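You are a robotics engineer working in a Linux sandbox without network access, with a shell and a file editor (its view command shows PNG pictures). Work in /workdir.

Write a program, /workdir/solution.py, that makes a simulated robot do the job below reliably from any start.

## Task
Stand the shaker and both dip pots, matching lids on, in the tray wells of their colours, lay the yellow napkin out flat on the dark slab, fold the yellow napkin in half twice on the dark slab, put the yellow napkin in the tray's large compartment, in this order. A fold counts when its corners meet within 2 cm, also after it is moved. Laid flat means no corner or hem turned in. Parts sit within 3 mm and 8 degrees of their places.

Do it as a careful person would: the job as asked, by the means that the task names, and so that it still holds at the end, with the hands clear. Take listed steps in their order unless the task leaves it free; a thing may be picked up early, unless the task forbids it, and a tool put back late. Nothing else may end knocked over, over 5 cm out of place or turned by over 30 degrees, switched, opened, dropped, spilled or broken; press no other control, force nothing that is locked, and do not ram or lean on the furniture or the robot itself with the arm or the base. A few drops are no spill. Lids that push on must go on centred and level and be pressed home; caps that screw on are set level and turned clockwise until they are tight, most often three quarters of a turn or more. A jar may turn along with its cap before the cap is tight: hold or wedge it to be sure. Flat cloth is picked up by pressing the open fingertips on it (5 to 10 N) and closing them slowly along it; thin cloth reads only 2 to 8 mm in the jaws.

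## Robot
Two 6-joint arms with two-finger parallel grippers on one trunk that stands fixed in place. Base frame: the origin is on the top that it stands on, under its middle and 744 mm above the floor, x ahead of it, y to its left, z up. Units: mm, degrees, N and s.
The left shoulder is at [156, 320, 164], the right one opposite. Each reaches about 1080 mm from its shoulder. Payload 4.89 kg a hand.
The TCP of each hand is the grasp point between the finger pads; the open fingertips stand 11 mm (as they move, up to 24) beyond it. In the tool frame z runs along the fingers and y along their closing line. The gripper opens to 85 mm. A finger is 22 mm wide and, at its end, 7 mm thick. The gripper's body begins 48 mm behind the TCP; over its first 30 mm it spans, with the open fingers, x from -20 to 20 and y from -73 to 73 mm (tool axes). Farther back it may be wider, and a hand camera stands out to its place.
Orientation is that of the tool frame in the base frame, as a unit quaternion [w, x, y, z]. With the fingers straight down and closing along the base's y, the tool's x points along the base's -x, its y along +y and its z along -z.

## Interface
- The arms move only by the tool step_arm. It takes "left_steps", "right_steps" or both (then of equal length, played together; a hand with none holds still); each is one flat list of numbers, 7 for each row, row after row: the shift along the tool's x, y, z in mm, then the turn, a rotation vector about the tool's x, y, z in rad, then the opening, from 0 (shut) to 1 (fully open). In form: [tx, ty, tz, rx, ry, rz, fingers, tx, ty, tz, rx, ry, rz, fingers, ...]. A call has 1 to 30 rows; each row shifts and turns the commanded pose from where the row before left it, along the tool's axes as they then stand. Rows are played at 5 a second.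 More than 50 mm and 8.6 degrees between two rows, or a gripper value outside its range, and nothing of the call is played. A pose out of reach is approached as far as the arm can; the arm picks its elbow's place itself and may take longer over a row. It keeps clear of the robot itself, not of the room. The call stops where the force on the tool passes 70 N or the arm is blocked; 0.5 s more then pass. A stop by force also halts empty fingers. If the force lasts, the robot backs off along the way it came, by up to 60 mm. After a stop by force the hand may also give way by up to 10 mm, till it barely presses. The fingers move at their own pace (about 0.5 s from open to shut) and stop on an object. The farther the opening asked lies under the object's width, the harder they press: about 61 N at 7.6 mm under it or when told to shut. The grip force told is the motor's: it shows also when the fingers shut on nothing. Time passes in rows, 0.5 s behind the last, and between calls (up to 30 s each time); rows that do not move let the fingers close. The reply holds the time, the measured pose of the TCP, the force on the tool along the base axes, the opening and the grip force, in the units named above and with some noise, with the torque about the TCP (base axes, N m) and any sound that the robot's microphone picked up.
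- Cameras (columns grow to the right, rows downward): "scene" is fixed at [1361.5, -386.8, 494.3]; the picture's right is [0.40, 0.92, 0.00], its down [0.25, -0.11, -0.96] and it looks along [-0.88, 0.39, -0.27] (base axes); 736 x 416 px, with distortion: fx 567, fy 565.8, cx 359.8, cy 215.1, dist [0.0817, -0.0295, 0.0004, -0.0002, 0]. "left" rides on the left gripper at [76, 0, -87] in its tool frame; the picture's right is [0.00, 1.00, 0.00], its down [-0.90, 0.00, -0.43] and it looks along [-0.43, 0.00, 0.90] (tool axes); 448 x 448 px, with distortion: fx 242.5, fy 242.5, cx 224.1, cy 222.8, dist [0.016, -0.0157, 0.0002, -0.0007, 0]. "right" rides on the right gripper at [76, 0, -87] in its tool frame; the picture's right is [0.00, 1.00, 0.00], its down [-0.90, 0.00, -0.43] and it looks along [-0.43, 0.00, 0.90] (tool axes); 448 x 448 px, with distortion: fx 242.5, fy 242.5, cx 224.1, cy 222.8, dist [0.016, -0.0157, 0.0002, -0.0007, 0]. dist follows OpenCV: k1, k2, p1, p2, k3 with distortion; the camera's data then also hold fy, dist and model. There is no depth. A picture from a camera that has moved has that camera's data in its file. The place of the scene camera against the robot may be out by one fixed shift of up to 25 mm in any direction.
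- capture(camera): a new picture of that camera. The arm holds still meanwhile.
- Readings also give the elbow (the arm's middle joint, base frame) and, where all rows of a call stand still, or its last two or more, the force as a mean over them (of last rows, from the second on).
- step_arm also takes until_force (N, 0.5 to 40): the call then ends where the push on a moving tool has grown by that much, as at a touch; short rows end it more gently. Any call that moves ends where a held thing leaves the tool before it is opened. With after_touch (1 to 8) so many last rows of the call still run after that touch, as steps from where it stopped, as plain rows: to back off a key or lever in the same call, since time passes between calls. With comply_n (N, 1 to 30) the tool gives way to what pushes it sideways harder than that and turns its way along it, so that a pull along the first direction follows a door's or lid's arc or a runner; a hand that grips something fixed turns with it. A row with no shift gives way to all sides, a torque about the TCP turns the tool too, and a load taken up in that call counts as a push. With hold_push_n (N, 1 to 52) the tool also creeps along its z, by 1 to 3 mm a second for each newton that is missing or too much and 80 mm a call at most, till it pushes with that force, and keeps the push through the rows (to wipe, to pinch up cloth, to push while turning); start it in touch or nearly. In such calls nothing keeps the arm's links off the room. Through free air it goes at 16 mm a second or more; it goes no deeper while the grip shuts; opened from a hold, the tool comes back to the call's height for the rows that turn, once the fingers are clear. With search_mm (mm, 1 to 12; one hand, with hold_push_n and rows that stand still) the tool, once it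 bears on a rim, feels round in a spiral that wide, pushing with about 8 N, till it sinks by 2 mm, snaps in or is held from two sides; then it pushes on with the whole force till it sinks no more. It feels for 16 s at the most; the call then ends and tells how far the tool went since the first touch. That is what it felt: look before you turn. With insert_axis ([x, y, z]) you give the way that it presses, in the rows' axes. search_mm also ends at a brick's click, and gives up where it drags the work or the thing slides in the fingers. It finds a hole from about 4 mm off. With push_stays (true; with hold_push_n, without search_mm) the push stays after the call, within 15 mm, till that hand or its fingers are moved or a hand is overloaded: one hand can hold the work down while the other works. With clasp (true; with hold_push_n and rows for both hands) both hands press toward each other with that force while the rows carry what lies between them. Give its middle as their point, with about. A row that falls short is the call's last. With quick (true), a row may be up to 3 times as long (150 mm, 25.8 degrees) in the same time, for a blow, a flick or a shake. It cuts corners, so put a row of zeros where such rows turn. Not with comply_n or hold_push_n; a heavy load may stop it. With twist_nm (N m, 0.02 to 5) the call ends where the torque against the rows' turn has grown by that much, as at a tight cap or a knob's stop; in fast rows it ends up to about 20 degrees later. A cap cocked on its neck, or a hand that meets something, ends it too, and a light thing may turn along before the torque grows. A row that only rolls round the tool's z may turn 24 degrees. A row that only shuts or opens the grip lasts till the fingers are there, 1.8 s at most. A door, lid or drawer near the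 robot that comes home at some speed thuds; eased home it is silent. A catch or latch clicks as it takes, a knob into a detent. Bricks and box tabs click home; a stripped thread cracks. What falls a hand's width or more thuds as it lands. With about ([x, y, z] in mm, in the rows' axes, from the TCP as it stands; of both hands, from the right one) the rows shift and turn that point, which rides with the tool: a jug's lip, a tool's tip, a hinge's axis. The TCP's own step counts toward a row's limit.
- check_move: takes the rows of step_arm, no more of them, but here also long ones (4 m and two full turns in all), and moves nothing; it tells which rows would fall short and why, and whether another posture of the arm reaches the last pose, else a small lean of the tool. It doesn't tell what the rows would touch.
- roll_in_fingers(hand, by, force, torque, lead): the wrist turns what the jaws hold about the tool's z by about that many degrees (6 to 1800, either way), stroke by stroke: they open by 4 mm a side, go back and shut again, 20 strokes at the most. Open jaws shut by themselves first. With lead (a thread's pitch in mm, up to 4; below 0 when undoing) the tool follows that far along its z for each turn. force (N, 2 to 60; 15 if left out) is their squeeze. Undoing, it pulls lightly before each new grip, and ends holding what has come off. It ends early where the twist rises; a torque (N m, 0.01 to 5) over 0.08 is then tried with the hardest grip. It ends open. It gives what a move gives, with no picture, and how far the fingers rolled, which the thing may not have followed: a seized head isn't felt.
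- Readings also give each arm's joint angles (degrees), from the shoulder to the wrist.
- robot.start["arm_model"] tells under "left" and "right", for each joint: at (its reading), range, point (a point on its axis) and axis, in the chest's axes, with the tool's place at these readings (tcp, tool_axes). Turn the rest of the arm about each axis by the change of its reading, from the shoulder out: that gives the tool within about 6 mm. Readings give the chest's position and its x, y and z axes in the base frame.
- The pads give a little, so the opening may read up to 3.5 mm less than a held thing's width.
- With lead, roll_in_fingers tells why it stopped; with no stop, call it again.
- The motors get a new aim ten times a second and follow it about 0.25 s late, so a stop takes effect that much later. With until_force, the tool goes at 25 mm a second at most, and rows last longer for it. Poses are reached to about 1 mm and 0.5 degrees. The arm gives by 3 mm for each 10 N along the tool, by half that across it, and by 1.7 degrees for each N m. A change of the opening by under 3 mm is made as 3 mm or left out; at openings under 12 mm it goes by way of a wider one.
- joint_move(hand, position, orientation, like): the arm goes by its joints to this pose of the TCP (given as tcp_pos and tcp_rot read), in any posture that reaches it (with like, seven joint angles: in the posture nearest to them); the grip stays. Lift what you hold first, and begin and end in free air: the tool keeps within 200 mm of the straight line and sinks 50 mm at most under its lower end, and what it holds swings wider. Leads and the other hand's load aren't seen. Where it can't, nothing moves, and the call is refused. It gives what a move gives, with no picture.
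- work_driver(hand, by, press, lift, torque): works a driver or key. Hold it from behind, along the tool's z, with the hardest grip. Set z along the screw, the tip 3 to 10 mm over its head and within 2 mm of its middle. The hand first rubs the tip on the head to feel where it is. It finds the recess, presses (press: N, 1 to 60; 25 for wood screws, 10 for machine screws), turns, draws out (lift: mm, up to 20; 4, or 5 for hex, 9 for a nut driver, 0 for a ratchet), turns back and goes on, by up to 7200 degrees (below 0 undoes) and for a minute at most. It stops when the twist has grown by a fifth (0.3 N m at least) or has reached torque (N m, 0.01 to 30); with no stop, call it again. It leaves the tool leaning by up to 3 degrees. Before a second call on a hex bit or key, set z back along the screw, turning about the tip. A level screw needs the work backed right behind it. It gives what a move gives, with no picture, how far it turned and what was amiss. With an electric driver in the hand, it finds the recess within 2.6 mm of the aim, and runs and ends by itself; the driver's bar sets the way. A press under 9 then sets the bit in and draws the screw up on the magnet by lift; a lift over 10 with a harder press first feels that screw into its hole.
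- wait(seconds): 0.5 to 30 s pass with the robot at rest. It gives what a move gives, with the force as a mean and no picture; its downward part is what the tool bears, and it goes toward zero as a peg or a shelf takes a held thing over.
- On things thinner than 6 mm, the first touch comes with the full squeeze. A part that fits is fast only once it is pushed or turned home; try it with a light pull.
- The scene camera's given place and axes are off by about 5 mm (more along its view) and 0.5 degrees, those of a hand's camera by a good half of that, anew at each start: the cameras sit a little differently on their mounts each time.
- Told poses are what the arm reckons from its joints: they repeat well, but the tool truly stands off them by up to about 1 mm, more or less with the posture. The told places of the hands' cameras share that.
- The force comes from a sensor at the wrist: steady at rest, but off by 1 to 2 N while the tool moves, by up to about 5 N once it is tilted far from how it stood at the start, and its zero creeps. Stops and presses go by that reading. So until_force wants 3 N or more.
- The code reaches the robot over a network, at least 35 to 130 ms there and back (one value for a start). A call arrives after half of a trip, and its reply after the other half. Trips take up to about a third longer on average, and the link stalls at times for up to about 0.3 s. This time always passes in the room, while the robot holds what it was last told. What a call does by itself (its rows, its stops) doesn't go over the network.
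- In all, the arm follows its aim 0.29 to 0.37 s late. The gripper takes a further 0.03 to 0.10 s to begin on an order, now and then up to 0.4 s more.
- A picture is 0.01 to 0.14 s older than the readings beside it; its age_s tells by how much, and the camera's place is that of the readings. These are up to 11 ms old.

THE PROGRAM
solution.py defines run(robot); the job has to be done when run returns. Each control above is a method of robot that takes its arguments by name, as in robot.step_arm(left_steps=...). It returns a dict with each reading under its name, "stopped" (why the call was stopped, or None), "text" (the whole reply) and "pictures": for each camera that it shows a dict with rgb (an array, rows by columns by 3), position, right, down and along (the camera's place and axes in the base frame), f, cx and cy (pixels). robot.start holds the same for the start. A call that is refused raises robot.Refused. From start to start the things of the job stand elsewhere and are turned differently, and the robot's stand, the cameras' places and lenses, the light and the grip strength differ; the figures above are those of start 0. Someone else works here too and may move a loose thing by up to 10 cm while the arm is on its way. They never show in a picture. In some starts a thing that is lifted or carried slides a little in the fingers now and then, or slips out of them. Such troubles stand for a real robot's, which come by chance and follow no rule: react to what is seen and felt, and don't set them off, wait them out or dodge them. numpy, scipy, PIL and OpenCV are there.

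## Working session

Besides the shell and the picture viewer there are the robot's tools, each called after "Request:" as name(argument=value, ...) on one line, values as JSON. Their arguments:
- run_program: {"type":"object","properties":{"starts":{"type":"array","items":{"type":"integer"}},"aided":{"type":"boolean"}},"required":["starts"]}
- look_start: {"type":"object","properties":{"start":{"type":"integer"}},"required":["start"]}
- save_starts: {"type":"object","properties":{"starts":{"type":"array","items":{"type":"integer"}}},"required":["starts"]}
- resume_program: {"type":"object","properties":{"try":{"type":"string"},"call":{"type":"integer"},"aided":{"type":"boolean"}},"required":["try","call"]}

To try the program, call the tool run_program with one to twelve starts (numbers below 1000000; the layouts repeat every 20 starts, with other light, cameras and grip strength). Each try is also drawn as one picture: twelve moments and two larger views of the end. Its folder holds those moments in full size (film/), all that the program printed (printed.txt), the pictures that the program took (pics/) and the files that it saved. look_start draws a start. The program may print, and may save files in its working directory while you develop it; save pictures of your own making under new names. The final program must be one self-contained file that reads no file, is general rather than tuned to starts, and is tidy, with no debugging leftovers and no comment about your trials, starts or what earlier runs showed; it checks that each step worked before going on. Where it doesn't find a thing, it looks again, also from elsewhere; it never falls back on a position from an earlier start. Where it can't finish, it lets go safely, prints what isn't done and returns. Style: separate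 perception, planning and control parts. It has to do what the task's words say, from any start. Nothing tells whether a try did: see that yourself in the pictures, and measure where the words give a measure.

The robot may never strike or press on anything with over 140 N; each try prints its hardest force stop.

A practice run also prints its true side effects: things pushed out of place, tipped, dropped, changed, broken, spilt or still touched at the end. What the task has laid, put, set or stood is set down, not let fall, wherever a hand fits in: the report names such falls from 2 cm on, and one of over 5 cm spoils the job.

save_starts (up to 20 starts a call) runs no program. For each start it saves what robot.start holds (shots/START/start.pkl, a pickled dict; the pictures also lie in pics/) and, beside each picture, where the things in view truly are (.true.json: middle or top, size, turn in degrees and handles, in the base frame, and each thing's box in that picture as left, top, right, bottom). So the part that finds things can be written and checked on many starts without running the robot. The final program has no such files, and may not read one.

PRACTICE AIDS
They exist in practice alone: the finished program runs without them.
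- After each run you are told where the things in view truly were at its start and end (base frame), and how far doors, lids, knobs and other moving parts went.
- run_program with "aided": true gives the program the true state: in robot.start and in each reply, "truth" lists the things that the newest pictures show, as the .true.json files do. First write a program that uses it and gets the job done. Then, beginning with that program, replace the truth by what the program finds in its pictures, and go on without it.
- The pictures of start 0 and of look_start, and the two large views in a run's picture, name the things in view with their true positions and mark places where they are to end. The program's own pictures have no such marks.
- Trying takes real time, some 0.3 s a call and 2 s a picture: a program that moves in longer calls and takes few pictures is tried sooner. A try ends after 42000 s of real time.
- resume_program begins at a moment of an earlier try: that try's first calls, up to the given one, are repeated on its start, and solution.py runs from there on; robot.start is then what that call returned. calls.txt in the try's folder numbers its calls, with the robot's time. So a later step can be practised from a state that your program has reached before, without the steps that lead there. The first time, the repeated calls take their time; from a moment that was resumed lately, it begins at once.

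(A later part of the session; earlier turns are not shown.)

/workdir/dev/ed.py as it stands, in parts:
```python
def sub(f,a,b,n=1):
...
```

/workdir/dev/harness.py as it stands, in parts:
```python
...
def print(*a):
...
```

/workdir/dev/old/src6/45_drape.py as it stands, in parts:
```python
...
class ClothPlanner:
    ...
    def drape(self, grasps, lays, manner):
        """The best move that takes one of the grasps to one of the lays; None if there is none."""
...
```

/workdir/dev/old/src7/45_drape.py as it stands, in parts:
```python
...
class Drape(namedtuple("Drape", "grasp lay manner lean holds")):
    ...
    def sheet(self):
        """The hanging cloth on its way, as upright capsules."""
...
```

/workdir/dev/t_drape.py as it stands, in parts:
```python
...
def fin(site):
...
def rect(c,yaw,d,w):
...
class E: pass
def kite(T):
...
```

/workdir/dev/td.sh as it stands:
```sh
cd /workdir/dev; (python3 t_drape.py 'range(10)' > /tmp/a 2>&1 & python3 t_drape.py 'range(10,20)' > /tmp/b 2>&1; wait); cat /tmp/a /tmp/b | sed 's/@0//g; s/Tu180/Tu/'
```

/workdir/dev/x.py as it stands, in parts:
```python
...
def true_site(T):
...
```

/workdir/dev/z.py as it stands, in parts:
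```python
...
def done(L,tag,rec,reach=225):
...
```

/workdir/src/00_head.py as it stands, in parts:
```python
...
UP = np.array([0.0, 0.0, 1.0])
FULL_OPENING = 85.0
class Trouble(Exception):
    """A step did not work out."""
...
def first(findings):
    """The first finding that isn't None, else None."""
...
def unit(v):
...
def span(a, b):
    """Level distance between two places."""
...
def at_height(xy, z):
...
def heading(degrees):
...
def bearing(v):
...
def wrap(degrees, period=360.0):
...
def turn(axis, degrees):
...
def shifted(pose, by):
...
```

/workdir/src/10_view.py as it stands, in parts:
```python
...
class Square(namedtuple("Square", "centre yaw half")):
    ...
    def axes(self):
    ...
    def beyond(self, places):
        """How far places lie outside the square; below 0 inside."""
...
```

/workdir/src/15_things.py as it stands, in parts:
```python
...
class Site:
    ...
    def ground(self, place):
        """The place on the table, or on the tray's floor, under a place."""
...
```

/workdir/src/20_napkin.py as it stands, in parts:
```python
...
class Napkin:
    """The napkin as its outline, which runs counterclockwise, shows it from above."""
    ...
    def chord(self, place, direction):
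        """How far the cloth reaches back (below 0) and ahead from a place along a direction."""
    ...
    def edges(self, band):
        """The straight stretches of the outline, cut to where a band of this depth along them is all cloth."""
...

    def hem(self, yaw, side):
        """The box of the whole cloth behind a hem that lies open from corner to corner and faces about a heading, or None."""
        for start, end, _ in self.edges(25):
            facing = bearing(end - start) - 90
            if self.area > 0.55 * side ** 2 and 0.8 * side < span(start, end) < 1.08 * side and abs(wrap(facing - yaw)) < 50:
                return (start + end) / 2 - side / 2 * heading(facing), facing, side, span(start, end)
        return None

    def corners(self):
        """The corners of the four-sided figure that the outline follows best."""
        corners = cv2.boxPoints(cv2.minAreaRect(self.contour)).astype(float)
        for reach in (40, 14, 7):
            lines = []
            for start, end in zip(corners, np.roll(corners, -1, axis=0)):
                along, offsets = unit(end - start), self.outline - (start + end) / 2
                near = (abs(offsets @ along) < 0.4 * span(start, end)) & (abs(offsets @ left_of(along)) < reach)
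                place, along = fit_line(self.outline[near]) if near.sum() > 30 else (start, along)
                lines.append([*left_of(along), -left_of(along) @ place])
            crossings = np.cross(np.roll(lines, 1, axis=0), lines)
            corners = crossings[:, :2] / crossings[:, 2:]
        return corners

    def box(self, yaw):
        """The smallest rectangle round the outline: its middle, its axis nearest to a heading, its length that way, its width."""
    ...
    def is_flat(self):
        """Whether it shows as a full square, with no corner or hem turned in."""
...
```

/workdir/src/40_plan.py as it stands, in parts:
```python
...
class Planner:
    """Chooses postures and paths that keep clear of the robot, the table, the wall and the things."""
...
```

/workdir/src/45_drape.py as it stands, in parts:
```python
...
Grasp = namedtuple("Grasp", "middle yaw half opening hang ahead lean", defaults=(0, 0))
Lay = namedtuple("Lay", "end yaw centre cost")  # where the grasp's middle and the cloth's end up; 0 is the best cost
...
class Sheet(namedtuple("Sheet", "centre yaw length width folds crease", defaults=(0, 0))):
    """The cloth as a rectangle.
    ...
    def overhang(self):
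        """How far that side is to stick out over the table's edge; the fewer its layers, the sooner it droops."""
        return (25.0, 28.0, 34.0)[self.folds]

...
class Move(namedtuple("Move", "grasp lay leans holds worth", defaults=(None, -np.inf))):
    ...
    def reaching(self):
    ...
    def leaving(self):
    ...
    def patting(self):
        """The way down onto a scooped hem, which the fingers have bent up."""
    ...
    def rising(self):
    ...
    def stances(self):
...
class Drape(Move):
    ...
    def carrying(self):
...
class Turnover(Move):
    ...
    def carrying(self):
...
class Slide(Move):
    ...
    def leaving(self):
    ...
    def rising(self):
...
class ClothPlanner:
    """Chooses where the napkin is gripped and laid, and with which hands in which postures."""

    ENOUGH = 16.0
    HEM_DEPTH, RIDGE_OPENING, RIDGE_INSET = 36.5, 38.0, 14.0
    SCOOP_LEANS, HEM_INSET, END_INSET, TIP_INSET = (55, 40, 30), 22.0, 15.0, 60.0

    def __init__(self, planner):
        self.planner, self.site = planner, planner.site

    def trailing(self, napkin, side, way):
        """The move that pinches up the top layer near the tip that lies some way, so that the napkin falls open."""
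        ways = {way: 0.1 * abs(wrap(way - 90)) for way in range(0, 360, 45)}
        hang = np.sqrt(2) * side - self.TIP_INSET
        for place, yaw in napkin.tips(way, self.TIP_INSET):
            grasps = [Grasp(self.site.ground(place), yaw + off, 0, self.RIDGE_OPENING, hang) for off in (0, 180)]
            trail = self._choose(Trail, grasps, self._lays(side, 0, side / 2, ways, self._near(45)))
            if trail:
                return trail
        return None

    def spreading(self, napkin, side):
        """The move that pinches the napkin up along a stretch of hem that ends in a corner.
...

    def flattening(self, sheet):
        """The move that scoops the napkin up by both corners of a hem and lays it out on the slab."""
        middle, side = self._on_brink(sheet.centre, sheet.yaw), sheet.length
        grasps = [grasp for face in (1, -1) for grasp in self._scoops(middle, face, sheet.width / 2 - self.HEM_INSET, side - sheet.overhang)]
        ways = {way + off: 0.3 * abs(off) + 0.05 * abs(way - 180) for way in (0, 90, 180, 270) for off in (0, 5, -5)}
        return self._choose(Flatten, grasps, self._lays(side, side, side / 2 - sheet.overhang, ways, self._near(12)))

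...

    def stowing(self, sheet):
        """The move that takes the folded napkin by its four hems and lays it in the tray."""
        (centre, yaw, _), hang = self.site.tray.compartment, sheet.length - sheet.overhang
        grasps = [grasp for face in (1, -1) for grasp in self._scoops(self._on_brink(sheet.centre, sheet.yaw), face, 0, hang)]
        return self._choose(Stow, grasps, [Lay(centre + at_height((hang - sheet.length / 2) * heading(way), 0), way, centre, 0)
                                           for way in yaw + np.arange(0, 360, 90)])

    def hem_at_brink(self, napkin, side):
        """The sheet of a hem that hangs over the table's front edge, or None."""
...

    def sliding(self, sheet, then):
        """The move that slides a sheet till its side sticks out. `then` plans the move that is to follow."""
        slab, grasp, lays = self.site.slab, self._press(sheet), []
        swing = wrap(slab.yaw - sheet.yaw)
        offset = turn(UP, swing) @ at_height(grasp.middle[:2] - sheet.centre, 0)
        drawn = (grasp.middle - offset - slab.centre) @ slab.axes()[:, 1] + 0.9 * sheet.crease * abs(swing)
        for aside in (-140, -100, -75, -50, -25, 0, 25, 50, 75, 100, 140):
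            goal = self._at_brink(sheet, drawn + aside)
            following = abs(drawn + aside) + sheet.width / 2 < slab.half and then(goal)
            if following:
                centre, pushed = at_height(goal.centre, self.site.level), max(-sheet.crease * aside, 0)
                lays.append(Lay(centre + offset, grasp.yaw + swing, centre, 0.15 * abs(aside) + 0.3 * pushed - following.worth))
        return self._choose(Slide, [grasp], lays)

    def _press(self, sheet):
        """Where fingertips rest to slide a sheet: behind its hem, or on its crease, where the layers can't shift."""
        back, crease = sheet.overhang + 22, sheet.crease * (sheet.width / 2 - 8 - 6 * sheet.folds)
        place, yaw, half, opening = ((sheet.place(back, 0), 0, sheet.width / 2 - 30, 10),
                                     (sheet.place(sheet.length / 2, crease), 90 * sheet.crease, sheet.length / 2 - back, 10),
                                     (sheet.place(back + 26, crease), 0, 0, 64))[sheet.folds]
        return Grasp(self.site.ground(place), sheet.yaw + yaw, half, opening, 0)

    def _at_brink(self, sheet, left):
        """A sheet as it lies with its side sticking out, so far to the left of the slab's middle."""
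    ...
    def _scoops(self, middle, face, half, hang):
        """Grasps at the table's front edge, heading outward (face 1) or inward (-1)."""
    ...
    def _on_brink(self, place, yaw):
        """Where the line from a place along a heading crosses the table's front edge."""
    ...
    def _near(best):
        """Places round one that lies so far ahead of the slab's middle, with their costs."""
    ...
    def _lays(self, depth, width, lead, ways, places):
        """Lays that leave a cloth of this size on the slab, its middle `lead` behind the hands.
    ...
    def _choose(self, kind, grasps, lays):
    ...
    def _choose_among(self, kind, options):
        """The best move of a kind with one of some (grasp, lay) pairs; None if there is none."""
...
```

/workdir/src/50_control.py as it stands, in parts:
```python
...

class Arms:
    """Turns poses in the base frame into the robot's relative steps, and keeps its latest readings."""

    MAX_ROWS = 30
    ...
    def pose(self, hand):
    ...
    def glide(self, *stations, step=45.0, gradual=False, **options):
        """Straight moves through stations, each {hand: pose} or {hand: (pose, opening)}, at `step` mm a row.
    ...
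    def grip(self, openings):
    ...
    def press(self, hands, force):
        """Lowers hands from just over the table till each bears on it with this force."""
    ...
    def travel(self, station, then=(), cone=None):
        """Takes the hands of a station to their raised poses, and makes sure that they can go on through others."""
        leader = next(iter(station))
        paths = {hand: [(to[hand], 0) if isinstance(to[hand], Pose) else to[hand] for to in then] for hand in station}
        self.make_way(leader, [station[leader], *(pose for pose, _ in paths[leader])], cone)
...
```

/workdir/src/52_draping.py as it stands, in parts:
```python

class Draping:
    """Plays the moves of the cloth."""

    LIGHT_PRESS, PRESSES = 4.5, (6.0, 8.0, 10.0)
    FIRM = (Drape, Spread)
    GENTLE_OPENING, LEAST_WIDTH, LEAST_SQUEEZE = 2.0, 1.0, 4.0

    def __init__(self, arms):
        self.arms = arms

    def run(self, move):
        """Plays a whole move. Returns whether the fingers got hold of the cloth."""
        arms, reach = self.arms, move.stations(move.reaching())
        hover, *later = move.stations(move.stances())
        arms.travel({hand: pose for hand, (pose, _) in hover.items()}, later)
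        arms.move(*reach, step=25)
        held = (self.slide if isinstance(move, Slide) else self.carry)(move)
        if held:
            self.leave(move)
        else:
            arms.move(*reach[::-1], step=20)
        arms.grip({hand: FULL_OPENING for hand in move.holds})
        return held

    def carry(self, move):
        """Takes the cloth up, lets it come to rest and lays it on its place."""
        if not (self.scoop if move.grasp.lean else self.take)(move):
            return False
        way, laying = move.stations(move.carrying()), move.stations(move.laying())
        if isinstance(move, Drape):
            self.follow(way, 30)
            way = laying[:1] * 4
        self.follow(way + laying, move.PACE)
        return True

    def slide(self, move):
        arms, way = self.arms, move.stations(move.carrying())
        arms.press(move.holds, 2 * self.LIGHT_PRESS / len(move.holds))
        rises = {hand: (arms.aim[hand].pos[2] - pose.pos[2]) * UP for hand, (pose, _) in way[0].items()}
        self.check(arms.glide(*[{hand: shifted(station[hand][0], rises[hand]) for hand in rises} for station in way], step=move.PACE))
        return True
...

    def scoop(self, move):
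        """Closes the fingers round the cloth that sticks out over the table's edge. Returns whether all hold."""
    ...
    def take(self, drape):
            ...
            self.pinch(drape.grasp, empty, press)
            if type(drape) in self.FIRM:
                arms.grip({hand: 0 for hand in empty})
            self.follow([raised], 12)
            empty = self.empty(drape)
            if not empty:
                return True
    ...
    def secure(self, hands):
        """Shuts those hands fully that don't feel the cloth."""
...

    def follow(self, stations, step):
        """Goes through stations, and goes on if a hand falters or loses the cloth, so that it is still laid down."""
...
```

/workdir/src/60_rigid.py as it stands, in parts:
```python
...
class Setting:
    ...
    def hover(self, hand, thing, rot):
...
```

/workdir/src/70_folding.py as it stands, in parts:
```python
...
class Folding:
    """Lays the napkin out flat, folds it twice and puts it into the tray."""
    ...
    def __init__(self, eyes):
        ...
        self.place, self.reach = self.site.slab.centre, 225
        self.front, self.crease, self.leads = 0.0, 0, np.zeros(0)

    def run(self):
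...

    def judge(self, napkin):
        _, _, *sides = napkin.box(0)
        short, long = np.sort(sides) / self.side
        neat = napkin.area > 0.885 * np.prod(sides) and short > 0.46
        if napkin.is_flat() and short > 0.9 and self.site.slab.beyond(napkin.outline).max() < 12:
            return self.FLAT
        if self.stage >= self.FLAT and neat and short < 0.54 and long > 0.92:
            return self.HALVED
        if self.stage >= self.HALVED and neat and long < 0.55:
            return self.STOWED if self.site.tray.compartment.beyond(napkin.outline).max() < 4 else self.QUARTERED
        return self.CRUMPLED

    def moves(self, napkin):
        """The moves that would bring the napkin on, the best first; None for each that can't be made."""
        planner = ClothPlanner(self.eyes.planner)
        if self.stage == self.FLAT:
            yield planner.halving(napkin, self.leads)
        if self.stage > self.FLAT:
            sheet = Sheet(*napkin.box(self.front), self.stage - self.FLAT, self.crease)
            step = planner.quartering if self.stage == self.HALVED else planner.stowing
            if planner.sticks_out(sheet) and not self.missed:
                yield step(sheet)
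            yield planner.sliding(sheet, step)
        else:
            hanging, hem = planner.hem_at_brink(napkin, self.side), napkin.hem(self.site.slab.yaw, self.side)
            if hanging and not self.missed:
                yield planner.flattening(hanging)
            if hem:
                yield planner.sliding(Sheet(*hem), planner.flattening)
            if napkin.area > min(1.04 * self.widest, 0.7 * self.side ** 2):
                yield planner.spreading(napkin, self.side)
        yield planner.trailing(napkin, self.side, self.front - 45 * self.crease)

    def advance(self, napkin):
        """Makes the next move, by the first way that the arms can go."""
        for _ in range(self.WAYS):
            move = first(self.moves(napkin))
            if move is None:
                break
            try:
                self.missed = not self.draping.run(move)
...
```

```bash
cd /workdir; cat src/15_things.py; cat dev/t_plan.py | head -40
```

```text
# ======================================================================================
# Perception: the tray and the round things
# ======================================================================================

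# Each round thing is known by one level circle on it: the shaker's cap, a pot's rim, a lid's edge, a well's ring.
# These are the proportions of the set; its size is measured on the tray. `seat` is the height at which
# what goes into or onto it comes to stand, `tips` and `width` tell where the fingers hold it.
Shape = namedtuple("Shape", "radius circle height girth seat tips width")
SHAPES = {
    "shaker": Shape(radius=17.4, circle=56.5, height=58.5, girth=24.5, seat=0.0, tips=46.0, width=35.0),
    "pot": Shape(radius=27.3, circle=40.5, height=41.0, girth=27.3, seat=35.5, tips=19.0, width=54.6),
    "lid": Shape(radius=27.3, circle=8.5, height=26.5, girth=27.3, seat=0.0, tips=16.0, width=15.0),
    "well": Shape(radius=29.8, circle=12.5, height=15.0, girth=29.8, seat=6.0, tips=0.0, width=0.0),
}
WELL_COLOURS = ("red", "grey", "green")
WELL_PITCH, WELLS_TO_COMPARTMENT, COMPARTMENT_HALF = 74.5, 158.0, 110.0

Tray = namedtuple("Tray", "wells compartment scale")


class Thing(namedtuple("Thing", "colour kind foot scale")):
    """A round thing that stands on the place `foot`."""

    @property
    def key(self):
        return self.colour, self.kind

    @property
    def shape(self):
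        return Shape(*(self.scale * np.array(SHAPES[self.kind])))

    def circle(self):
        return self.foot + self.shape.circle * UP

    def seat(self):
        return self.foot + self.shape.seat * UP


def spokes(count):
    return np.c_[heading(np.arange(count) * 360 / count).T, np.zeros(count)]


def roundness(colours, radii):
    """For each cell and radius (in cells): how much of a circle round it shows as an edge, and how much is in view."""
    tones = cv2.GaussianBlur(tone(colours), (3, 3), 0.7)
    dx, dy = np.gradient(tones, axis=(0, 1))
    power = (dx * dx + dy * dy).sum(-1) + 0.002
    edges = [np.nan_to_num(field.sum(-1) / power) for field in (dx * dx - dy * dy, 2 * dx * dy)]
    reach = int(max(radii)) + 3
    x, y = np.mgrid[-reach:reach + 1, -reach:reach + 1]
    doubled, found = 2 * np.arctan2(y, x), []
    for radius in radii:
        ring = np.exp(-((np.hypot(x, y) - radius) / 0.8) ** 2)
        ring /= ring.sum()
        found.append(cv2.filter2D(edges[0], -1, ring * np.cos(doubled)) + cv2.filter2D(edges[1], -1, ring * np.sin(doubled)))
    return np.array(found), cv2.filter2D(np.isfinite(power).astype(np.float32), -1, ring)


def disc(radius):
    return np.uint8(np.hypot(*np.mgrid[-int(radius):int(radius) + 1, -int(radius):int(radius) + 1]) <= radius)


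def disc_mean(values, radius):
    return cv2.filter2D(np.nan_to_num(values).astype(np.float32), -1, disc(radius) / disc(radius).sum())


def circle_scores(views, grid, radius, colour, sizes=(0.97, 1.03)):
    """How well all views agree on a circle of about this radius, filled with this colour, at each place of a grid."""
    cell = grid[1, 0, 0] - grid[0, 0, 0]
    total, weight = 0.0, 0.35
    for view in views:
        colours = view.colours(grid)
        rounds, shown = roundness(colours, radius / cell * np.array(sizes))
        filled = ramp(disc_mean(tint(colours, colour), 0.9 * radius / cell), 0.15, 0.7)
        total, weight = total + (0.15 * shown + 0.85 * rounds) * filled, weight + shown
    return (total / weight).max(0)


def dark_body_scores(views, grid, radius):
    """How surely the slanted views show a dark body standing on each place of a grid."""
    total, weight = 0.1, 0.2
    for view in views:
        sight = view.origin - grid
        colours = view.colours(grid + 0.8 * radius * (UP + unit(sight * [1, 1, 0])))
        light = colours.mean(-1)
        trust = ramp(np.hypot(sight[..., 0], sight[..., 1]) / sight[..., 2], 0.15, 0.4) * np.isfinite(light)
        dark = ramp(light / np.nanpercentile(view.rgb, 90), 0.7, 0.45) * tint(colours, "grey")
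        total, weight = total + trust * np.nan_to_num(dark), weight + trust
    return total / weight


def peaks(scores, grid, apart, count):
    """The best places of a score map with their scores, best first."""
    scores, found = scores.copy(), []
    for _ in range(count):
        cell = np.unravel_index(scores.argmax(), scores.shape)
        found.append((grid[cell], scores[cell]))
        scores[np.linalg.norm(grid - grid[cell], axis=-1) < apart] = -1
    return found


def centre_of_rings(view, centre, radius):
    """The place near a guess round which a rim looks most alike in all directions."""
    rim = (np.arange(0.8 * radius, 1.13 * radius, 0.5)[:, None, None] * spokes(60)).reshape(-1, 3)
    for reach, step in ((4.8, 0.8), (0.8, 0.2)):
        centres = level_grid(centre, reach, step, centre[2]).reshape(-1, 3)
        tones = tone(view.colours(centres[:, None] + rim)).reshape(len(centres), -1, 60, 3)
        steps = np.nan_to_num(tones[:, 2:] - tones[:, :-2])
        steps /= np.linalg.norm(steps, axis=-1, keepdims=True) + 0.3
        centre = centres[(steps.mean(2) ** 2).sum((1, 2)).argmax()]
    return centre


def likely_things(views, grid, barred, colour, kind, scale):
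    """Where on a grid a thing may stand, the likeliest place first. `barred` marks the cells where it can't."""
    shape = Thing(colour, kind, None, scale).shape
    scores = circle_scores(views, grid + shape.circle * UP, shape.radius, colour)
    if kind == "shaker":
        scores += circle_scores(views, grid + 6 * UP, shape.girth, colour)
        scores *= dark_body_scores(views, grid, shape.girth) / 2
    return [Thing(colour, kind, place, scale) for place, score in peaks(scores * ~barred, grid, 40, 3) if score > 0.25]


def measure_thing(view, thing, reach=14.0):
    """The thing as a close view from above shows it, within `reach` of where it is thought to be; None if it isn't there."""
    grid = level_grid(thing.foot, reach + 45, 1.2, thing.circle()[2])
    near = np.linalg.norm(grid - thing.circle(), axis=-1) < reach
    (centre, score), = peaks(circle_scores([view], grid, thing.shape.radius, thing.colour, (0.96, 1.0, 1.04)) * near, grid, 1, 1)
    centre = centre_of_rings(view, centre, thing.shape.radius)
    if score < 0.42 or thing.kind not in ("shaker", kind_by_rim(view, centre, thing.shape.radius, thing.colour)):
        return None
    return thing._replace(foot=at_height(centre, thing.foot[2]))


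def kind_by_rim(view, centre, radius, colour):
    """A well has a wooden ring; a pot's rim has its colour and is lighter than its inside; a lid is all alike."""
    inner, rim = np.nan_to_num(view.colours(centre + radius * np.array([0.7, 0.93])[:, None, None] * spokes(36))) + 1
    if tint(rim, "wood").mean() > tint(rim, colour).mean():
        return "well"
    return "pot" if np.median(inner.max(-1) / rim.max(-1)) < 0.85 else "lid"


def find_tray(views, grid, pattern, kinds):
    """The tray, known by the `kinds` of things on top at its outer wells and by the wooden floor beside them."""
    level = grid[0, 0, 2]
    wood = np.nan_to_num(np.fmax.reduce([tint(view.colours(grid), "wood") for view in views]))

    def places_of(colour):
        scores = [circle_scores(views, grid + (top.circle()[2] - level) * UP,
                                top.shape.radius * (0.85 if top.kind == "well" else 1.0), colour, (0.92, 1.0, 1.08))
                  for top in pile_at(pattern, colour) if top.kind in kinds]
        return peaks(np.max(scores, axis=0), grid, 30, 5)

    best, least = None, 0.3
    for (red, red_score), (green, green_score), side in itertools.product(places_of("red"), places_of("green"), (-90, 90)):
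        tray = tray_from_wells(red, green, side)
        floor = np.vstack([tray.compartment._replace(half=half).outline(5)[0] for half in (40, 90)])
        cells = (floor - grid[0, 0])[:, :2] / (grid[1, 0, 0] - grid[0, 0, 0])
        score = min(red_score, green_score) * ndimage.map_coordinates(wood, cells.T, order=1).mean()
        if 0.85 < tray.scale < 1.18 and score > least:
            best, least = tray, score
    return best


def tray_from_wells(red, green, side):
    """The tray whose outer wells stand at these places, with the compartment to one side (degrees) of their row."""
    scale, middle, yaw = span(red, green) / (2 * WELL_PITCH), (red + green) / 2, bearing(green - red) + side
    wells = {colour: Thing(colour, "well", foot, scale) for colour, foot in zip(WELL_COLOURS, (red, middle, green))}
    centre = wells["grey"].seat() + at_height(heading(yaw), 0) * WELLS_TO_COMPARTMENT * scale
    return Tray(wells, Square(centre, yaw, COMPARTMENT_HALF * scale), scale)


def in_place(tray, key):
    """A thing as it stands in its place in the tray."""
    colour, kind = key
    return Thing(colour, kind, holder_of(tray, key).seat(), tray.scale)


def holder_of(tray, key):
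    """The well that a thing goes into, or the pot that a lid goes onto."""
    colour, kind = key
    return in_place(tray, (colour, "pot")) if kind == "lid" else tray.wells[colour]


def pile_at(tray, colour):
    """An outer well with all that belongs in it, from the top down."""
    return [in_place(tray, (colour, "lid")), in_place(tray, (colour, "pot")), tray.wells[colour]]


def measure_tray(view, tray):
    """The tray as a close view of its wells shows it; None if they aren't there."""
    tops = [first(measure_thing(view, thing) for thing in pile_at(tray, colour)) for colour in ("red", "green")]
    if not all(tops):
        return None
    red, green = (at_height(top.foot, tray.wells["grey"].foot[2]) for top in tops)
    return tray_from_wells(red, green, 90 * np.sign(wrap(tray.compartment.yaw - bearing(green - red))))


class Site:
    """What is known of the table and the things on it."""

    def __init__(self):
        self.level = 0.0
        self.slab = None
        self.brink = None
        self.wall = None
        self.tray = None
        self.things = {}
        self.seated = []

    def grid(self):
        """The part of the table's level that the arms can work on."""
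        return level_grid((250, 0), (430, 760), 2.5, self.level)

    def ground(self, place):
        """The place on the table, or on the tray's floor, under a place."""
        compartment = self.tray.compartment
        return at_height(place, compartment.centre[2] if compartment.beyond(place) < 0 else self.level)

    def over_table(self, places):
        """How far places lie over the table, or beyond its front edge."""
        beyond = (places - self.slab.centre) @ self.slab.axes()[:, 0] - self.brink if self.brink else -np.inf
        over = places[..., 2] - self.level
        return np.where(np.minimum(over, beyond) > 0, np.hypot(over, beyond), np.maximum(over, beyond))

    def over_background(self, places):
        """How far places lie from the space behind the table, where the cameras don't look and things may stand."""
        before = (places - self.slab.centre) @ self.slab.axes()[:, 0] + 2.15 * self.slab.half if self.slab else places[..., 0] + 130
        return np.maximum(places[..., 2] - self.level - 280, before)

    def on_tray(self, places):
        compartment = self.tray.compartment
        wells = compartment._replace(centre=(compartment.centre + self.tray.wells["grey"].foot) / 2)
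        return np.minimum(compartment.beyond(places), wells.beyond(places) - 10) < 14

    def tray_rims(self):
        """The tray's walls as capsules."""
        centre, half = at_height(self.tray.compartment.centre, self.level + 12), self.tray.compartment.half + 7
        to_wells = at_height(self.tray.wells["grey"].foot - centre, 0)
        across = half * np.cross(UP, unit(to_wells))
        bars = [centre - half * unit(to_wells), centre + half * unit(to_wells), centre + 1.27 * to_wells]
        return capsules([*((bar - across, bar + across, 8) for bar in bars),
                         *((bars[0] + side, bars[2] + side, 8) for side in (across, -across))])

    def obstacles(self, apart_from=None):
        """The things as capsules, leaving out one of them and what it stands on."""
        things = [thing for thing in self.things.values()
                  if apart_from is None or thing.key != apart_from.key and span(thing.foot, apart_from.foot) > 15]
        return capsules([(thing.foot, thing.foot + (thing.shape.height - 0.7 * thing.shape.girth) * UP, thing.shape.girth)
                         for thing in things]) if things else None

    def free_room(self, places):
        """How far places on the table lie from the robot's feet, the wells and the things."""
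        discs = [(np.zeros(2), 50), *((SHOULDER * mirror, 75) for mirror in MIRROR.values()),
                 *((thing.foot, thing.shape.girth) for thing in [*self.tray.wells.values(), *self.things.values()])]
        return np.min([np.linalg.norm(places[..., :2] - centre[:2], axis=-1) - radius for centre, radius in discs], axis=0)


def bare_spots(view, site):
    """Places on the slab with nothing near them, the freest first."""
    grid = level_grid(site.slab.centre, 1.45 * site.slab.half, 4.0, site.level)
    bare = (tint(view.colours(grid), "grey") > 0.5) & (site.slab.beyond(grid) < 25)
    room = np.minimum(4.0 * ndimage.distance_transform_edt(bare), site.free_room(grid))
    return [place for place, free in peaks(room, grid, 70, 5) if free > 45]
import sys,time; sys.path.insert(0,'dev'); from data import *; from lay import layout
G=src(); globals().update(G)
N={'pepper shaker':('grey','shaker'),'salsa pot':('red','pot'),'guacamole pot':('green','pot'),'salsa pot lid':('red','lid'),'guacamole pot lid':('green','lid')}
def true_site(s):
    T,st=layout(s); sl=T.get('dark slab',{'top':[282,66,-5],'yaw':-95}); S=np.array(sl['top'],float); site=Site(); site.level=S[2]; site.slab=Square(S,sl['yaw']+90,210); n=site.slab.axes()[:,1]; site.wall=(n,n@S+636)
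    tr=T['bamboo tasting tray']; sc=tr['size'][1]/322; A=turn(UP,tr['yaw']); site.tray=tray_from_wells(*[at_height(tr['centre'],S[2])+A@[k*74.5,114.4,0]*sc for k in(-1,1)],-90)
    for n,k in N.items(): site.things[k]=Thing(*k,at_height(T[n]['centre'],S[2]),sc)
    return site,st,T
if __name__=='__main__':
  for s in range(20):
    site,st,T=true_site(s); pl=Planner(site); J={h:np.delete(st[h+'_joint angles'],2) for h in HANDS}; o=[]; t0=time.time()
    f=lambda p:'%s%d'%(p[0][0],round(np.degrees(np.arccos(min(1,-p[1][2,2]))))) if p else 'NONE'
    for k in N.values():
        th=site.things[k]; goal=(site.things[k[0],'pot'] if k[1]=='lid' else site.tray.wells[k[0]]).seat(); p=pl.transfer(th,goal,J)
        sp=site.slab.centre+site.slab.axes()@[120,-120,0]
        o.append(f(p) if p else f(pl.transfer(th,sp,J))+'>'+f(pl.transfer(th._replace(foot=sp),goal,J))); site.things[k]=th._replace(foot=goal)
    print(s,*o,'%.1fs'%(time.time()-t0),len(pl.rests('left')))
```

```bash
cd /workdir/dev; cat > /tmp/sh.py <<'E'
import json,glob,numpy as np,sys
sys.path.insert(0,'/workdir/dev'); from data import *
globals().update(src())
for d in sorted(glob.glob('/workdir/runs/033_*')):
    R=[json.loads(l) for l in open(d+'/rec.jsonl')]
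    prev=None
    for r in R:
        op=r['open']; op=float(str(op).strip('%')) 
        if r['tag'] in('sh','sl') and op>0.965*(100 if op>2 else 1):
            S=np.array(r['slab'][0]); A=turn(UP,r['slab'][1]); C=((np.array(r['C1'])-S)@A); O=np.array(r['outline']); nap=Napkin(O); c,yaw,L,W=nap.box(r['slab'][1]); c=(at_height(c,0)-S)@A
            i=np.argsort(C[:,0]); far=C[i[:2]]; fr=C[i[2:]]; far=far[np.argsort(far[:,1])]; fr=fr[np.argsort(fr[:,1])]
            fy=bearing(far[1]-far[0])-90; ax=bearing(fr.mean(0)-far.mean(0))
            print(d[-4:],r['tag'],op,'L %.0f W %.0f yaw %.1f faryaw %.1f axis %.1f'%(L,W,wrap(yaw-r['slab'][1]),fy,ax),'true',[round(np.linalg.norm(a-b)) for a,b in((far[0],fr[0]),(far[1],fr[1]),(far[0],far[1]),(fr[0],fr[1]))],'far off %.1f front off %.1f lat %.1f'%(c[0]-L/2-far[:,0].mean(),c[0]+L/2-fr[:,0].mean(),c[1]-C[:,1].mean()),'z',C[i,2].round())
E
python3 /tmp/sh.py | head -60
```

```text
1200 sh 0.98 L 324 W 333 yaw 0.8 faryaw -0.0 axis 1.1 true [328, 317, 323, 321] far off -1.6 front off 0.6 lat -2.4 z [1. 1. 1. 2.]
1225 sh 0.98 L 323 W 333 yaw -1.1 faryaw -2.4 axis -1.4 true [328, 318, 324, 319] far off -0.6 front off -0.9 lat -1.3 z [-0. -0.  1.  5.]
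1241 sh 0.97 L 325 W 325 yaw 5.2 faryaw 5.5 axis 5.8 true [321, 326, 320, 317] far off -2.8 front off 0.5 lat 3.2 z [ 0.  8. -1. -1.]
1307 sh 0.98 L 328 W 325 yaw 0.8 faryaw -0.5 axis 1.3 true [306, 322, 318, 309] far off 0.2 front off 13.8 lat -1.5 z [-0.  6. -0. -0.]
1350 sl 0.97 L 329 W 324 yaw -1.5 faryaw -1.8 axis 1.8 true [277, 321, 320, 293] far off 0.1 front off 30.7 lat -8.0 z [-0.  9.  1. -5.]
1350 sh 0.99 L 329 W 324 yaw 0.0 faryaw 4.2 axis -0.1 true [307, 323, 312, 321] far off -12.1 front off 2.0 lat -2.0 z [-0. 29. -0. -0.]
1350 sh 0.98 L 330 W 327 yaw -1.8 faryaw -1.9 axis -0.0 true [321, 322, 317, 324] far off -1.0 front off 8.4 lat 2.3 z [ 1. 14. -0.  2.]
1372 sh 0.98 L 327 W 333 yaw 5.5 faryaw 7.5 axis 5.4 true [318, 327, 322, 323] far off -4.3 front off 1.8 lat 4.6 z [ 0. -1. -1. -1.]
1395 sh 0.97 L 328 W 327 yaw -4.5 faryaw -5.3 axis -4.6 true [327, 317, 326, 320] far off -4.5 front off 1.9 lat -2.4 z [1. 1. 3. 1.]
1416 sh 0.97 L 329 W 324 yaw -3.5 faryaw -3.8 axis -3.9 true [323, 323, 326, 316] far off -5.9 front off 1.5 lat 2.0 z [2. 0. 0. 0.]
1416 sh 0.98 L 327 W 332 yaw -5.9 faryaw -5.1 axis -5.1 true [319, 329, 324, 314] far off -0.7 front off 3.4 lat 1.2 z [1. 0. 8. 0.]
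1416 sl 0.97 L 324 W 329 yaw -0.5 faryaw 0.0 axis 0.3 true [321, 327, 322, 312] far off -0.8 front off -0.5 lat 1.3 z [ 0.  1. -8. -9.]
1416 sh 0.98 L 328 W 332 yaw -5.3 faryaw -5.0 axis -4.6 true [321, 327, 324, 315] far off -1.4 front off 3.3 lat 0.9 z [1. 0. 9. 0.]
1416 sl 0.98 L 325 W 331 yaw -0.9 faryaw -0.2 axis 0.2 true [322, 328, 323, 314] far off -0.5 front off -0.3 lat 0.8 z [ 1.  0. -5. -9.]
1416 sh 0.98 L 327 W 333 yaw -5.4 faryaw -5.0 axis -4.8 true [321, 329, 324, 315] far off -0.9 front off 2.6 lat 1.0 z [1. 0. 9. 0.]
1416 sl 0.98 L 324 W 330 yaw -0.3 faryaw 0.2 axis 0.7 true [321, 327, 323, 314] far off -0.9 front off -0.7 lat 0.6 z [ 0.  1. -7. -9.]
1416 sh 0.99 L 327 W 333 yaw -5.2 faryaw -4.9 axis -4.4 true [321, 327, 325, 314] far off -1.3 front off 2.9 lat 1.0 z [1. 0. 9. 0.]
1416 sl 0.98 L 324 W 331 yaw -0.7 faryaw 0.0 axis 0.6 true [321, 327, 324, 313] far off -0.3 front off -0.5 lat 0.4 z [ 0.  1. -6. -9.]
1416 sh 0.98 L 328 W 333 yaw -5.3 faryaw -5.1 axis -4.7 true [320, 328, 325, 315] far off -1.9 front off 3.3 lat 0.9 z [2. 0. 9. 0.]
1416 sl 0.98 L 324 W 331 yaw -0.5 faryaw 0.2 axis 0.6 true [320, 327, 324, 314] far off -1.2 front off -0.4 lat 0.7 z [ 0.  2. -6. -9.]
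1416 sh 0.99 L 328 W 334 yaw -5.0 faryaw -4.8 axis -4.2 true [321, 327, 325, 315] far off -1.9 front off 3.0 lat 0.5 z [2. 0. 9. 0.]
1416 sl 0.98 L 324 W 329 yaw 0.1 faryaw 0.7 axis 1.3 true [320, 326, 325, 313] far off -0.3 front off 0.5 lat 0.9 z [ 0.  2. -6. -9.]
1416 sh 0.99 L 327 W 336 yaw -4.8 faryaw -4.4 axis -3.9 true [320, 328, 325, 314] far off -0.7 front off 3.3 lat -0.4 z [2. 0. 8. 2.]
```

```bash
cd /workdir; mkdir -p dev/old/src10; cp src/*.py dev/old/src10/; cat dev/ed.py; cat > /tmp/e.py <<'E'
import sys; sys.path.insert(0,'/workdir/dev'); from ed import *
f='src/45_drape.py'
sub(f,'(25.0, 28.0, 34.0)','(25.0, 28.0, 30.0)')
s=open('/workdir/'+f).read()
a=s.index('    def flattening(self, sheet):'); b=s.index('    def stowing(self, sheet):')
s=s[:a]+'''    def flattening(self, sheet, faces=(1, -1)):
        """The move that scoops the napkin up by both corners of a hem and lays it out on the slab. Face -1 turns it over."""
        middle, side = self._on_brink(sheet.centre, sheet.yaw), sheet.length
        ways = {way + off: 0.3 * abs(off) + 0.05 * abs(way - 180) for way in (0, 90, 180, 270) for off in (0, 5, -5)}
        lays = self._lays(side, side, side / 2 - sheet.overhang, ways, self._near(12))
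        return first(self._choose(Flatten, self._scoops(middle, face, sheet.width / 2 - self.HEM_INSET, side - sheet.overhang), lays)
                     for face in faces)

    def folding(self, sheet):
        """The move that turns the side that sticks out over onto the opposite one."""
        hinge = self.site.ground(sheet.centre)
        middle, ahead = self._on_brink(hinge, sheet.yaw), at_height(heading(sheet.yaw), 0)
        grasps = self._scoops(middle, -1, sheet.width / 2 - self.FOLD_INSETS[sheet.folds], span(middle, hinge))
        lay = Lay(2 * hinge - middle + self.SHORT[sheet.folds] * ahead, 2 * sheet.yaw - grasps[0].yaw, hinge - sheet.length / 4 * ahead, 0)
        return self._choose(Turnover, grasps, [lay])

'''+s[b:]
a=s.index('    def sliding(self, sheet, then):'); b=s.index('    def _press(self, sheet):')
s=s[:a]+'''    def sliding(self, sheets, then):
        """The move that slides the cloth till the side of one of some sheets sticks out. `then` plans the move to follow."""
        return self._choose_among(Slide, [option for sheet in sheets for option in self._slides(sheet, then)])

    def drawing(self, napkin, goal):
        """The move by which one hand draws the napkin, as it lies, till its middle is on a place."""
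        way = goal[:2] - napkin.centre
        place = self.site.ground(napkin.centre + max(napkin.chord(napkin.centre, unit(way))[1] - 55, 0) * unit(way))
        grasp = Grasp(place, bearing(way) + 90, 0, 64, 0)
        return self._choose(Slide, [grasp], [Lay(place + at_height(way, 0), grasp.yaw, self.site.ground(goal), 0)])

    def _slides(self, sheet, then):
        """The (grasp, lay) pairs that bring a sheet to the table's edge. While it turns, it should trail behind its crease."""
        slab, grasp = self.site.slab, self._press(sheet)
        swing = wrap(slab.yaw - sheet.yaw)
        offset = turn(UP, swing) @ at_height(grasp.middle[:2] - sheet.centre, 0)
        drawn = (grasp.middle - offset - slab.centre) @ slab.axes()[:, 1] + sheet.crease * sheet.length * abs(swing) / self.TRAIL[sheet.folds]
        for aside in (-140, -100, -75, -50, -25, 0, 25, 50, 75, 100, 140):
            goal = self._at_brink(sheet, drawn + aside)
            following = abs(swing) < 135 and abs(drawn + aside) + sheet.width / 2 < slab.half and then(goal)
            if following:
                centre, pushed = at_height(goal.centre, self.site.level), max(-sheet.crease * aside, 0)
                yield grasp, Lay(centre + offset, grasp.yaw + swing, centre, 0.15 * abs(aside) + 0.3 * pushed - following.worth)

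'''+s[b:]
s=s.replace('''    HEM_DEPTH, RIDGE_OPENING, RIDGE_INSET = 36.5, 38.0, 14.0
    SCOOP_LEANS, HEM_INSET, END_INSET, TIP_INSET = (55, 40, 30), 22.0, 15.0, 60.0
''','''    HEM_DEPTH, TIP_OPENING = 36.5, 38.0
    SCOOP_LEANS, HEM_INSET, FOLD_INSETS, TIP_INSET = (55, 40, 30), 22.0, (22.0, 15.0), 60.0
    SHORT, TRAIL = (1.0, 1.0), (180, 180, 180)
''').replace('self.RIDGE_OPENING','self.TIP_OPENING')
open('/workdir/'+f,'w').write(s)
E
python3 /tmp/e.py; grep -n "RIDGE\|END_INSET" src/*.py
```

```text
def sub(f,a,b,n=1):
    f='/workdir/'+f; s=open(f).read(); assert a in s,(f,a); open(f,'w').write(s.replace(a,b,n))
def cut(f,a,b,new):
    f='/workdir/'+f; s=open(f).read(); i=s.index(a); j=s.index(b,i) if b else len(s); open(f,'w').write(s[:i]+new+s[j:])
```

```bash
cd /workdir; cat > /tmp/e.py <<'E'
import sys; sys.path.insert(0,'/workdir/dev'); from ed import *
f='src/52_draping.py'
cut(f,'class Draping:','    def scoop(self, move):','''class Draping:
    """Plays the moves of the cloth."""

    LIGHT_PRESS, SLIDING_PRESSES, PRESSES = 4.5, {1: 9.0, 2: 4.5}, (6.0, 8.0, 10.0)
    GENTLE_OPENING, LEAST_WIDTH, LEAST_SQUEEZE = 2.0, 1.0, 4.0

    def __init__(self, arms):
        self.arms = arms

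    def run(self, move, done):
        """Plays a whole move, and calls `done` with it once the cloth lies. Returns whether the fingers got hold of it."""
        arms, reach = self.arms, move.stations(move.reaching())
        hover, *later = move.stations(move.stances())
        arms.travel({hand: pose for hand, (pose, _) in hover.items()}, later)
        arms.move(*reach, step=25)
        held = (self.slide if isinstance(move, Slide) else self.carry)(move)
        if held:
            done(move)
            self.leave(move)
        else:
            self.follow(reach[::-1], 20)
        arms.grip({hand: FULL_OPENING for hand in move.holds})
        return held

    def carry(self, move):
        """Takes the cloth up, lets it come to rest and lays it on its place."""
        if not (self.scoop if move.grasp.lean else self.take)(move):
            return False
        way, laying = move.stations(move.carrying()), move.stations(move.laying())
        if isinstance(move, Drape):
            self.follow(way, 30)
            self.secure(move.holds)
            way = laying[:1] * 4
        self.follow(way + laying, move.PACE)
        return True

    def slide(self, move):
        arms, way = self.arms, move.stations(move.carrying())
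        arms.press(move.holds, self.SLIDING_PRESSES[len(move.holds)])
        rises = {hand: (arms.aim[hand].pos[2] - pose.pos[2]) * UP for hand, (pose, _) in way[0].items()}
        self.follow([{hand: shifted(station[hand][0], rises[hand]) for hand in rises} for station in way], move.PACE)
        return True

    def leave(self, move):
        """Lets go of the cloth, pats it down where it was held and lifts the hands."""
        if move.leaving():
            opened, aside = move.stations(move.leaving())
            self.arms.glide(opened, opened, opened)
            self.follow([aside], 10)
        if move.patting():
            self.pat(move)
        self.follow(move.stations(move.rising()), 25, gradual=True)

    def pat(self, move):
        self.follow(move.stations(move.patting()), 6, gradual=True)
        self.arms.press(move.holds, self.LIGHT_PRESS)

''')
sub(f,'if type(drape) in self.FIRM:','if not isinstance(drape, Trail):')
sub(f,'''            self.follow([raised], 12)
''','''            self.follow([raised], 12)
            self.secure(drape.holds)
''')
cut(f,'    def follow(self, stations, step):',None,'''    def follow(self, stations, step, **how):
        """Goes through stations, and goes on if a hand falters or the cloth leaves it; any other stop is trouble."""
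        for tries_left in (4, 3, 2, 1, 0):
            stopped = self.arms.glide(*stations, step=step, **how)
            if not stopped:
                return
            if not (tries_left and (stopped == Arms.FELL_SHORT or "left the tool" in stopped)):
                raise Trouble("a move with the napkin " + stopped)
            distances = [sum(np.linalg.norm(pose_of(to).pos - self.arms.aim[hand].pos) for hand, to in station.items())
                         for station in stations]
            stations = stations[-max(np.argmin(distances[::-1]), 1):]
''')
f='src/50_control.py'
sub(f,'''class Arms:
''','''def pose_of(stop):
    """A hand's part of a station is a pose, or a pose with an opening."""
    return stop if isinstance(stop, Pose) else stop[0]


class Arms:
''')
sub(f,'''[(to[hand], 0) if isinstance(to[hand], Pose) else to[hand] for to in then]''','''[(to[hand], 0) if isinstance(to[hand], Pose) else to[hand] for to in then]''')
f='src/70_folding.py'
sub(f,'''        self.front, self.crease, self.leads = 0.0, 0, np.zeros(0)
''','''        self.creases, self.tip, self.faces = [], 0.0, (1, -1)
''')
cut(f,'    def judge(self, napkin):',None,'''    def judge(self, napkin):
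        _, _, *sides = napkin.box(0)
        short, long = np.sort(sides) / self.side
        neat = napkin.area > 0.885 * np.prod(sides) and short > 0.46
        if short > 0.9 and (neat if self.stage >= self.FLAT else napkin.is_flat() and self.site.slab.beyond(napkin.outline).max() < 12):
            return self.FLAT
        if self.stage >= self.FLAT and neat and short < 0.55 and long > 0.92:
            return self.HALVED
        if self.stage >= self.HALVED and neat and long < 0.56:
            return self.STOWED if self.site.tray.compartment.beyond(napkin.outline).max() < 4 else self.QUARTERED
        return self.CRUMPLED

    def sheets(self, napkin):
        """The napkin's rectangle, for each side by which it can be scooped up next."""
        if self.stage == self.FLAT:
            return [Sheet(*napkin.box(self.site.slab.yaw))]
        if self.stage == self.HALVED:
            return [Sheet(*napkin.box(self.creases[0] - 90 * side), 1, side) for side in (1, -1)]
        return [Sheet(*napkin.box(self.creases[0] + 180), 2, np.sign(wrap(self.creases[0] - self.creases[-1])))]

    def moves(self, napkin):
        """The moves that would bring the napkin on, the best first; None for each that can't be made."""
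        planner, slab, compartment = ClothPlanner(self.eyes.planner), self.site.slab, self.site.tray.compartment
        if self.stage == self.CRUMPLED:
            step = functools.partial(planner.flattening, faces=self.faces)
            sheets, ready = [Sheet(*hem) for hem in napkin.hems(slab.yaw, self.side)], planner.hem_at_brink(napkin, self.side)
        else:
            step = planner.stowing if self.stage == self.QUARTERED else planner.folding
            sheets = self.sheets(napkin)
            ready = first(filter(planner.sticks_out, sheets))
        if ready:
            yield planner.drawing(napkin, napkin.centre - 50 * heading(slab.yaw)) if self.missed else step(ready)
        if self.stage == self.QUARTERED and compartment.beyond(napkin.centre) < 0:
            yield planner.drawing(napkin, compartment.centre)
        else:
            yield planner.sliding(sheets, step)
        if self.stage == self.CRUMPLED and napkin.area > min(1.04 * self.widest, 0.7 * self.side ** 2):
            yield planner.spreading(napkin, self.side)
            if span(napkin.centre, slab.centre) > 45:
                yield planner.drawing(napkin, slab.centre)
        yield planner.trailing(napkin, self.side, self.tip)

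    def advance(self, napkin):
        """Makes the next move, by the first way that the arms can go."""
        for _ in range(self.WAYS):
            move = first(self.moves(napkin))
            if move is None:
                break
            try:
                self.missed = not self.draping.run(move, self.note)
            except NoWay:
                continue
            if isinstance(move, Trail):
                self.widest, self.tip = 0.0, self.tip + 90 * self.missed
            elif isinstance(move, Spread):
                self.widest = max(self.widest, napkin.area)
            return
        raise Trouble("the arms don't reach it")

    def note(self, move):
        """Keeps track of where the napkin lies after a move, which ways its creases face, and where its loosest tip is."""
        self.place = move.lay.centre
        if isinstance(move, Slide):
            self.creases = [crease + wrap(move.lay.yaw - move.grasp.yaw) for crease in self.creases]
        elif isinstance(move, Turnover):
            self.creases = [*self.creases[:self.stage - self.FLAT], self.site.slab.yaw]
        elif isinstance(move, Stow):
            self.creases = [move.lay.yaw + 180 + np.sign(move.grasp.lean) * (crease - self.creases[0]) for crease in self.creases]
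        else:
            self.creases, self.faces = [], self.faces[::-1] if isinstance(move, Flatten) else self.faces
        self.tip = bearing(-heading(self.creases).sum(-1)) if self.creases else move.lay.yaw + 180
        self.reach = (225, 200, 140)[len(self.creases)]
''')
f='src/20_napkin.py'
cut(f,'    def hem(self, yaw, side):','    def corners(self):','''    def hems(self, yaw, side):
        """The boxes of the whole cloth behind each hem that lies open from corner to corner and faces about a heading."""
        for start, end, _ in self.edges(25):
            facing = bearing(end - start) - 90
            if self.area > 0.55 * side ** 2 and 0.8 * side < span(start, end) < 1.08 * side and abs(wrap(facing - yaw)) < 50:
                yield (start + end) / 2 - side / 2 * heading(facing), facing, side, span(start, end)

''')
f='dev/t_drape.py'
cut(f,"if __name__",None,'''if __name__=='__main__':
  for s in eval(sys.argv[1]):
    site,st,T=true_site(s); fin(site); e=E(); e.arms=None; e.site=site; e.planner=Planner(site); F=Folding(e); sl=site.slab; t0=time.time(); o=[]
    nap=kite(T)
    for i in range(11):
        t1=time.time(); m=first(F.moves(nap)); o+=[type(m).__name__[:2]+(f(m,site).replace('-180','180') if not isinstance(m,Slide) else '')+('' if not m or isinstance(m,(Stow,Turnover)) else '@%d'%round((m.lay.centre-sl.centre)@sl.axes()[:,1]))+('(%ds)'%(time.time()-t1) if time.time()-t1>8 else '')]
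        if not m or isinstance(m,Stow): break
        F.note(m); F.stage+=type(m) not in(Slide,Spread)
        if isinstance(m,Slide) and not F.stage and not m.grasp.half: nap=Napkin(nap.outline+m.lay.centre[:2]-nap.centre); continue
        nap=rect(m.lay.centre,sl.yaw+90*(F.stage==2 and isinstance(m,Turnover)),(320,320,320,165)[F.stage],(320,320,165,165)[F.stage])
    print(s,*o,'%.0fs'%(time.time()-t0),flush=True)
''')
E
python3 /tmp/e.py; bash dev/td.sh
```

```text
0 Sp90r2 Sl(10s) Fl90l2r1@40 Sl@40 Tur2l1^4 Sl@106 Tu180r1l1^4 Sl@122 St-27l0 26s
1 Sp-80l1r2@-28 Sl@-28 Fl5l2 Sl@-25 Tur1l2 Sl@-117 Tu180r1l1 Sl@-107 St-78l0^1 14s
2 Sp90r2 Sl Fl85l2r1@-28 Sl@-28 Tul1^1 Sl@-120 Tu180r1l1^2 Sl@-110 St-79l1^1 20s
3 Sp100r1l1 Sl Fl-90l1^1 Sl@-25 Tul1 Sl@-117 Tu180l2 Sl@-107 St-97l0 15s
4 Sp100r1l1 Sl Fl85l2r1@-28 Sl@-28 Tul1 Sl@-120 Tu180l2 Sl@-110 St-22l1 14s
5 Sp110r1l1 Sl Fl-85^2@28 Sl@28 Tu^2 Sl@-64 Tu180l2 Sl@-79 St-5~l0 20s
6 Sp90r1l2 Sl Fl-85^1 Sl@-25 Tul1^1 Sl@-117 Tu180r1l1^1 Sl@-107 St-84l1 13s
7 Sp90l2r1 Sl Fl90^1 Sl@25 Tur1 Sl@116 Tu180r2 Sl@107 St-5l1^2 14s
8 Sl Sp90r2 Sl Fl5l2@-28 Sl@-28 Tur1l2 Sl@-120 Tu180r1l1 Sl@-110 St-14l1 13s
9 Sp90r2 Sl Fl-90^1@28 Sl@28 Tul1^1 Sl@-64 Tu180r1l1 Sl@-79 St-96l1 12s
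10 Sp90r1l1 Sl Fl85l2r1 Sl Tul1 Sl@-92 Tu180l2^1 Sl@-107 St-101l1 13s
11 Sp90r2 Sl Fl0l2@-28 Sl@-28 Tul1 Sl@-120 Tu180l2 Sl@-110 St-1l1^1 12s
12 Sp90l2 Sl Fl-85l1@-28 Sl@-28 Tur1l2 Sl@-120 Tu180r1l1^1 Sl@-110 St34l2 15s
13 Sp90r2 Sl Fl0l2@-28 Sl@-28 Tul1 Sl@-120 Tu180l2^1 Sl@-110 St-98l1 16s
14 Sp100r1l1 Sl Fl-90^1 Sl Tul1^1 Sl@-92 Tu180l2 Sl@-107 St-29l1 12s
15 Sp100l2 Sl Fl-85l1r2 Sl Tur1 Sl@91 Tu180r2 Sl@107 St-72l1^2 13s
16 Sp90r1l1^2 Sl Fl-5l1r1@-28 Sl@-3 Tur2^1 Sl@-70 Tu180r1l2^3 Sl@-85 St-86r1 18s
17 Sp90r2 Sl Fl-85l1 Sl@-25 Tul2 Sl@-117 Tu180r1l1 Sl@-107 St20l0^2 11s
18 Sp90r1l1 Sl Fl85l1^1 Sl Tul1 Sl@-91 Tu180l2 Sl@-107 St-83l1 14s
19 Sp90r2 Sl Fl90l1@-28 Sl@-28 Tur1 Sl@63 Tu180r2 Sl@79 St103l1^1 14s
```

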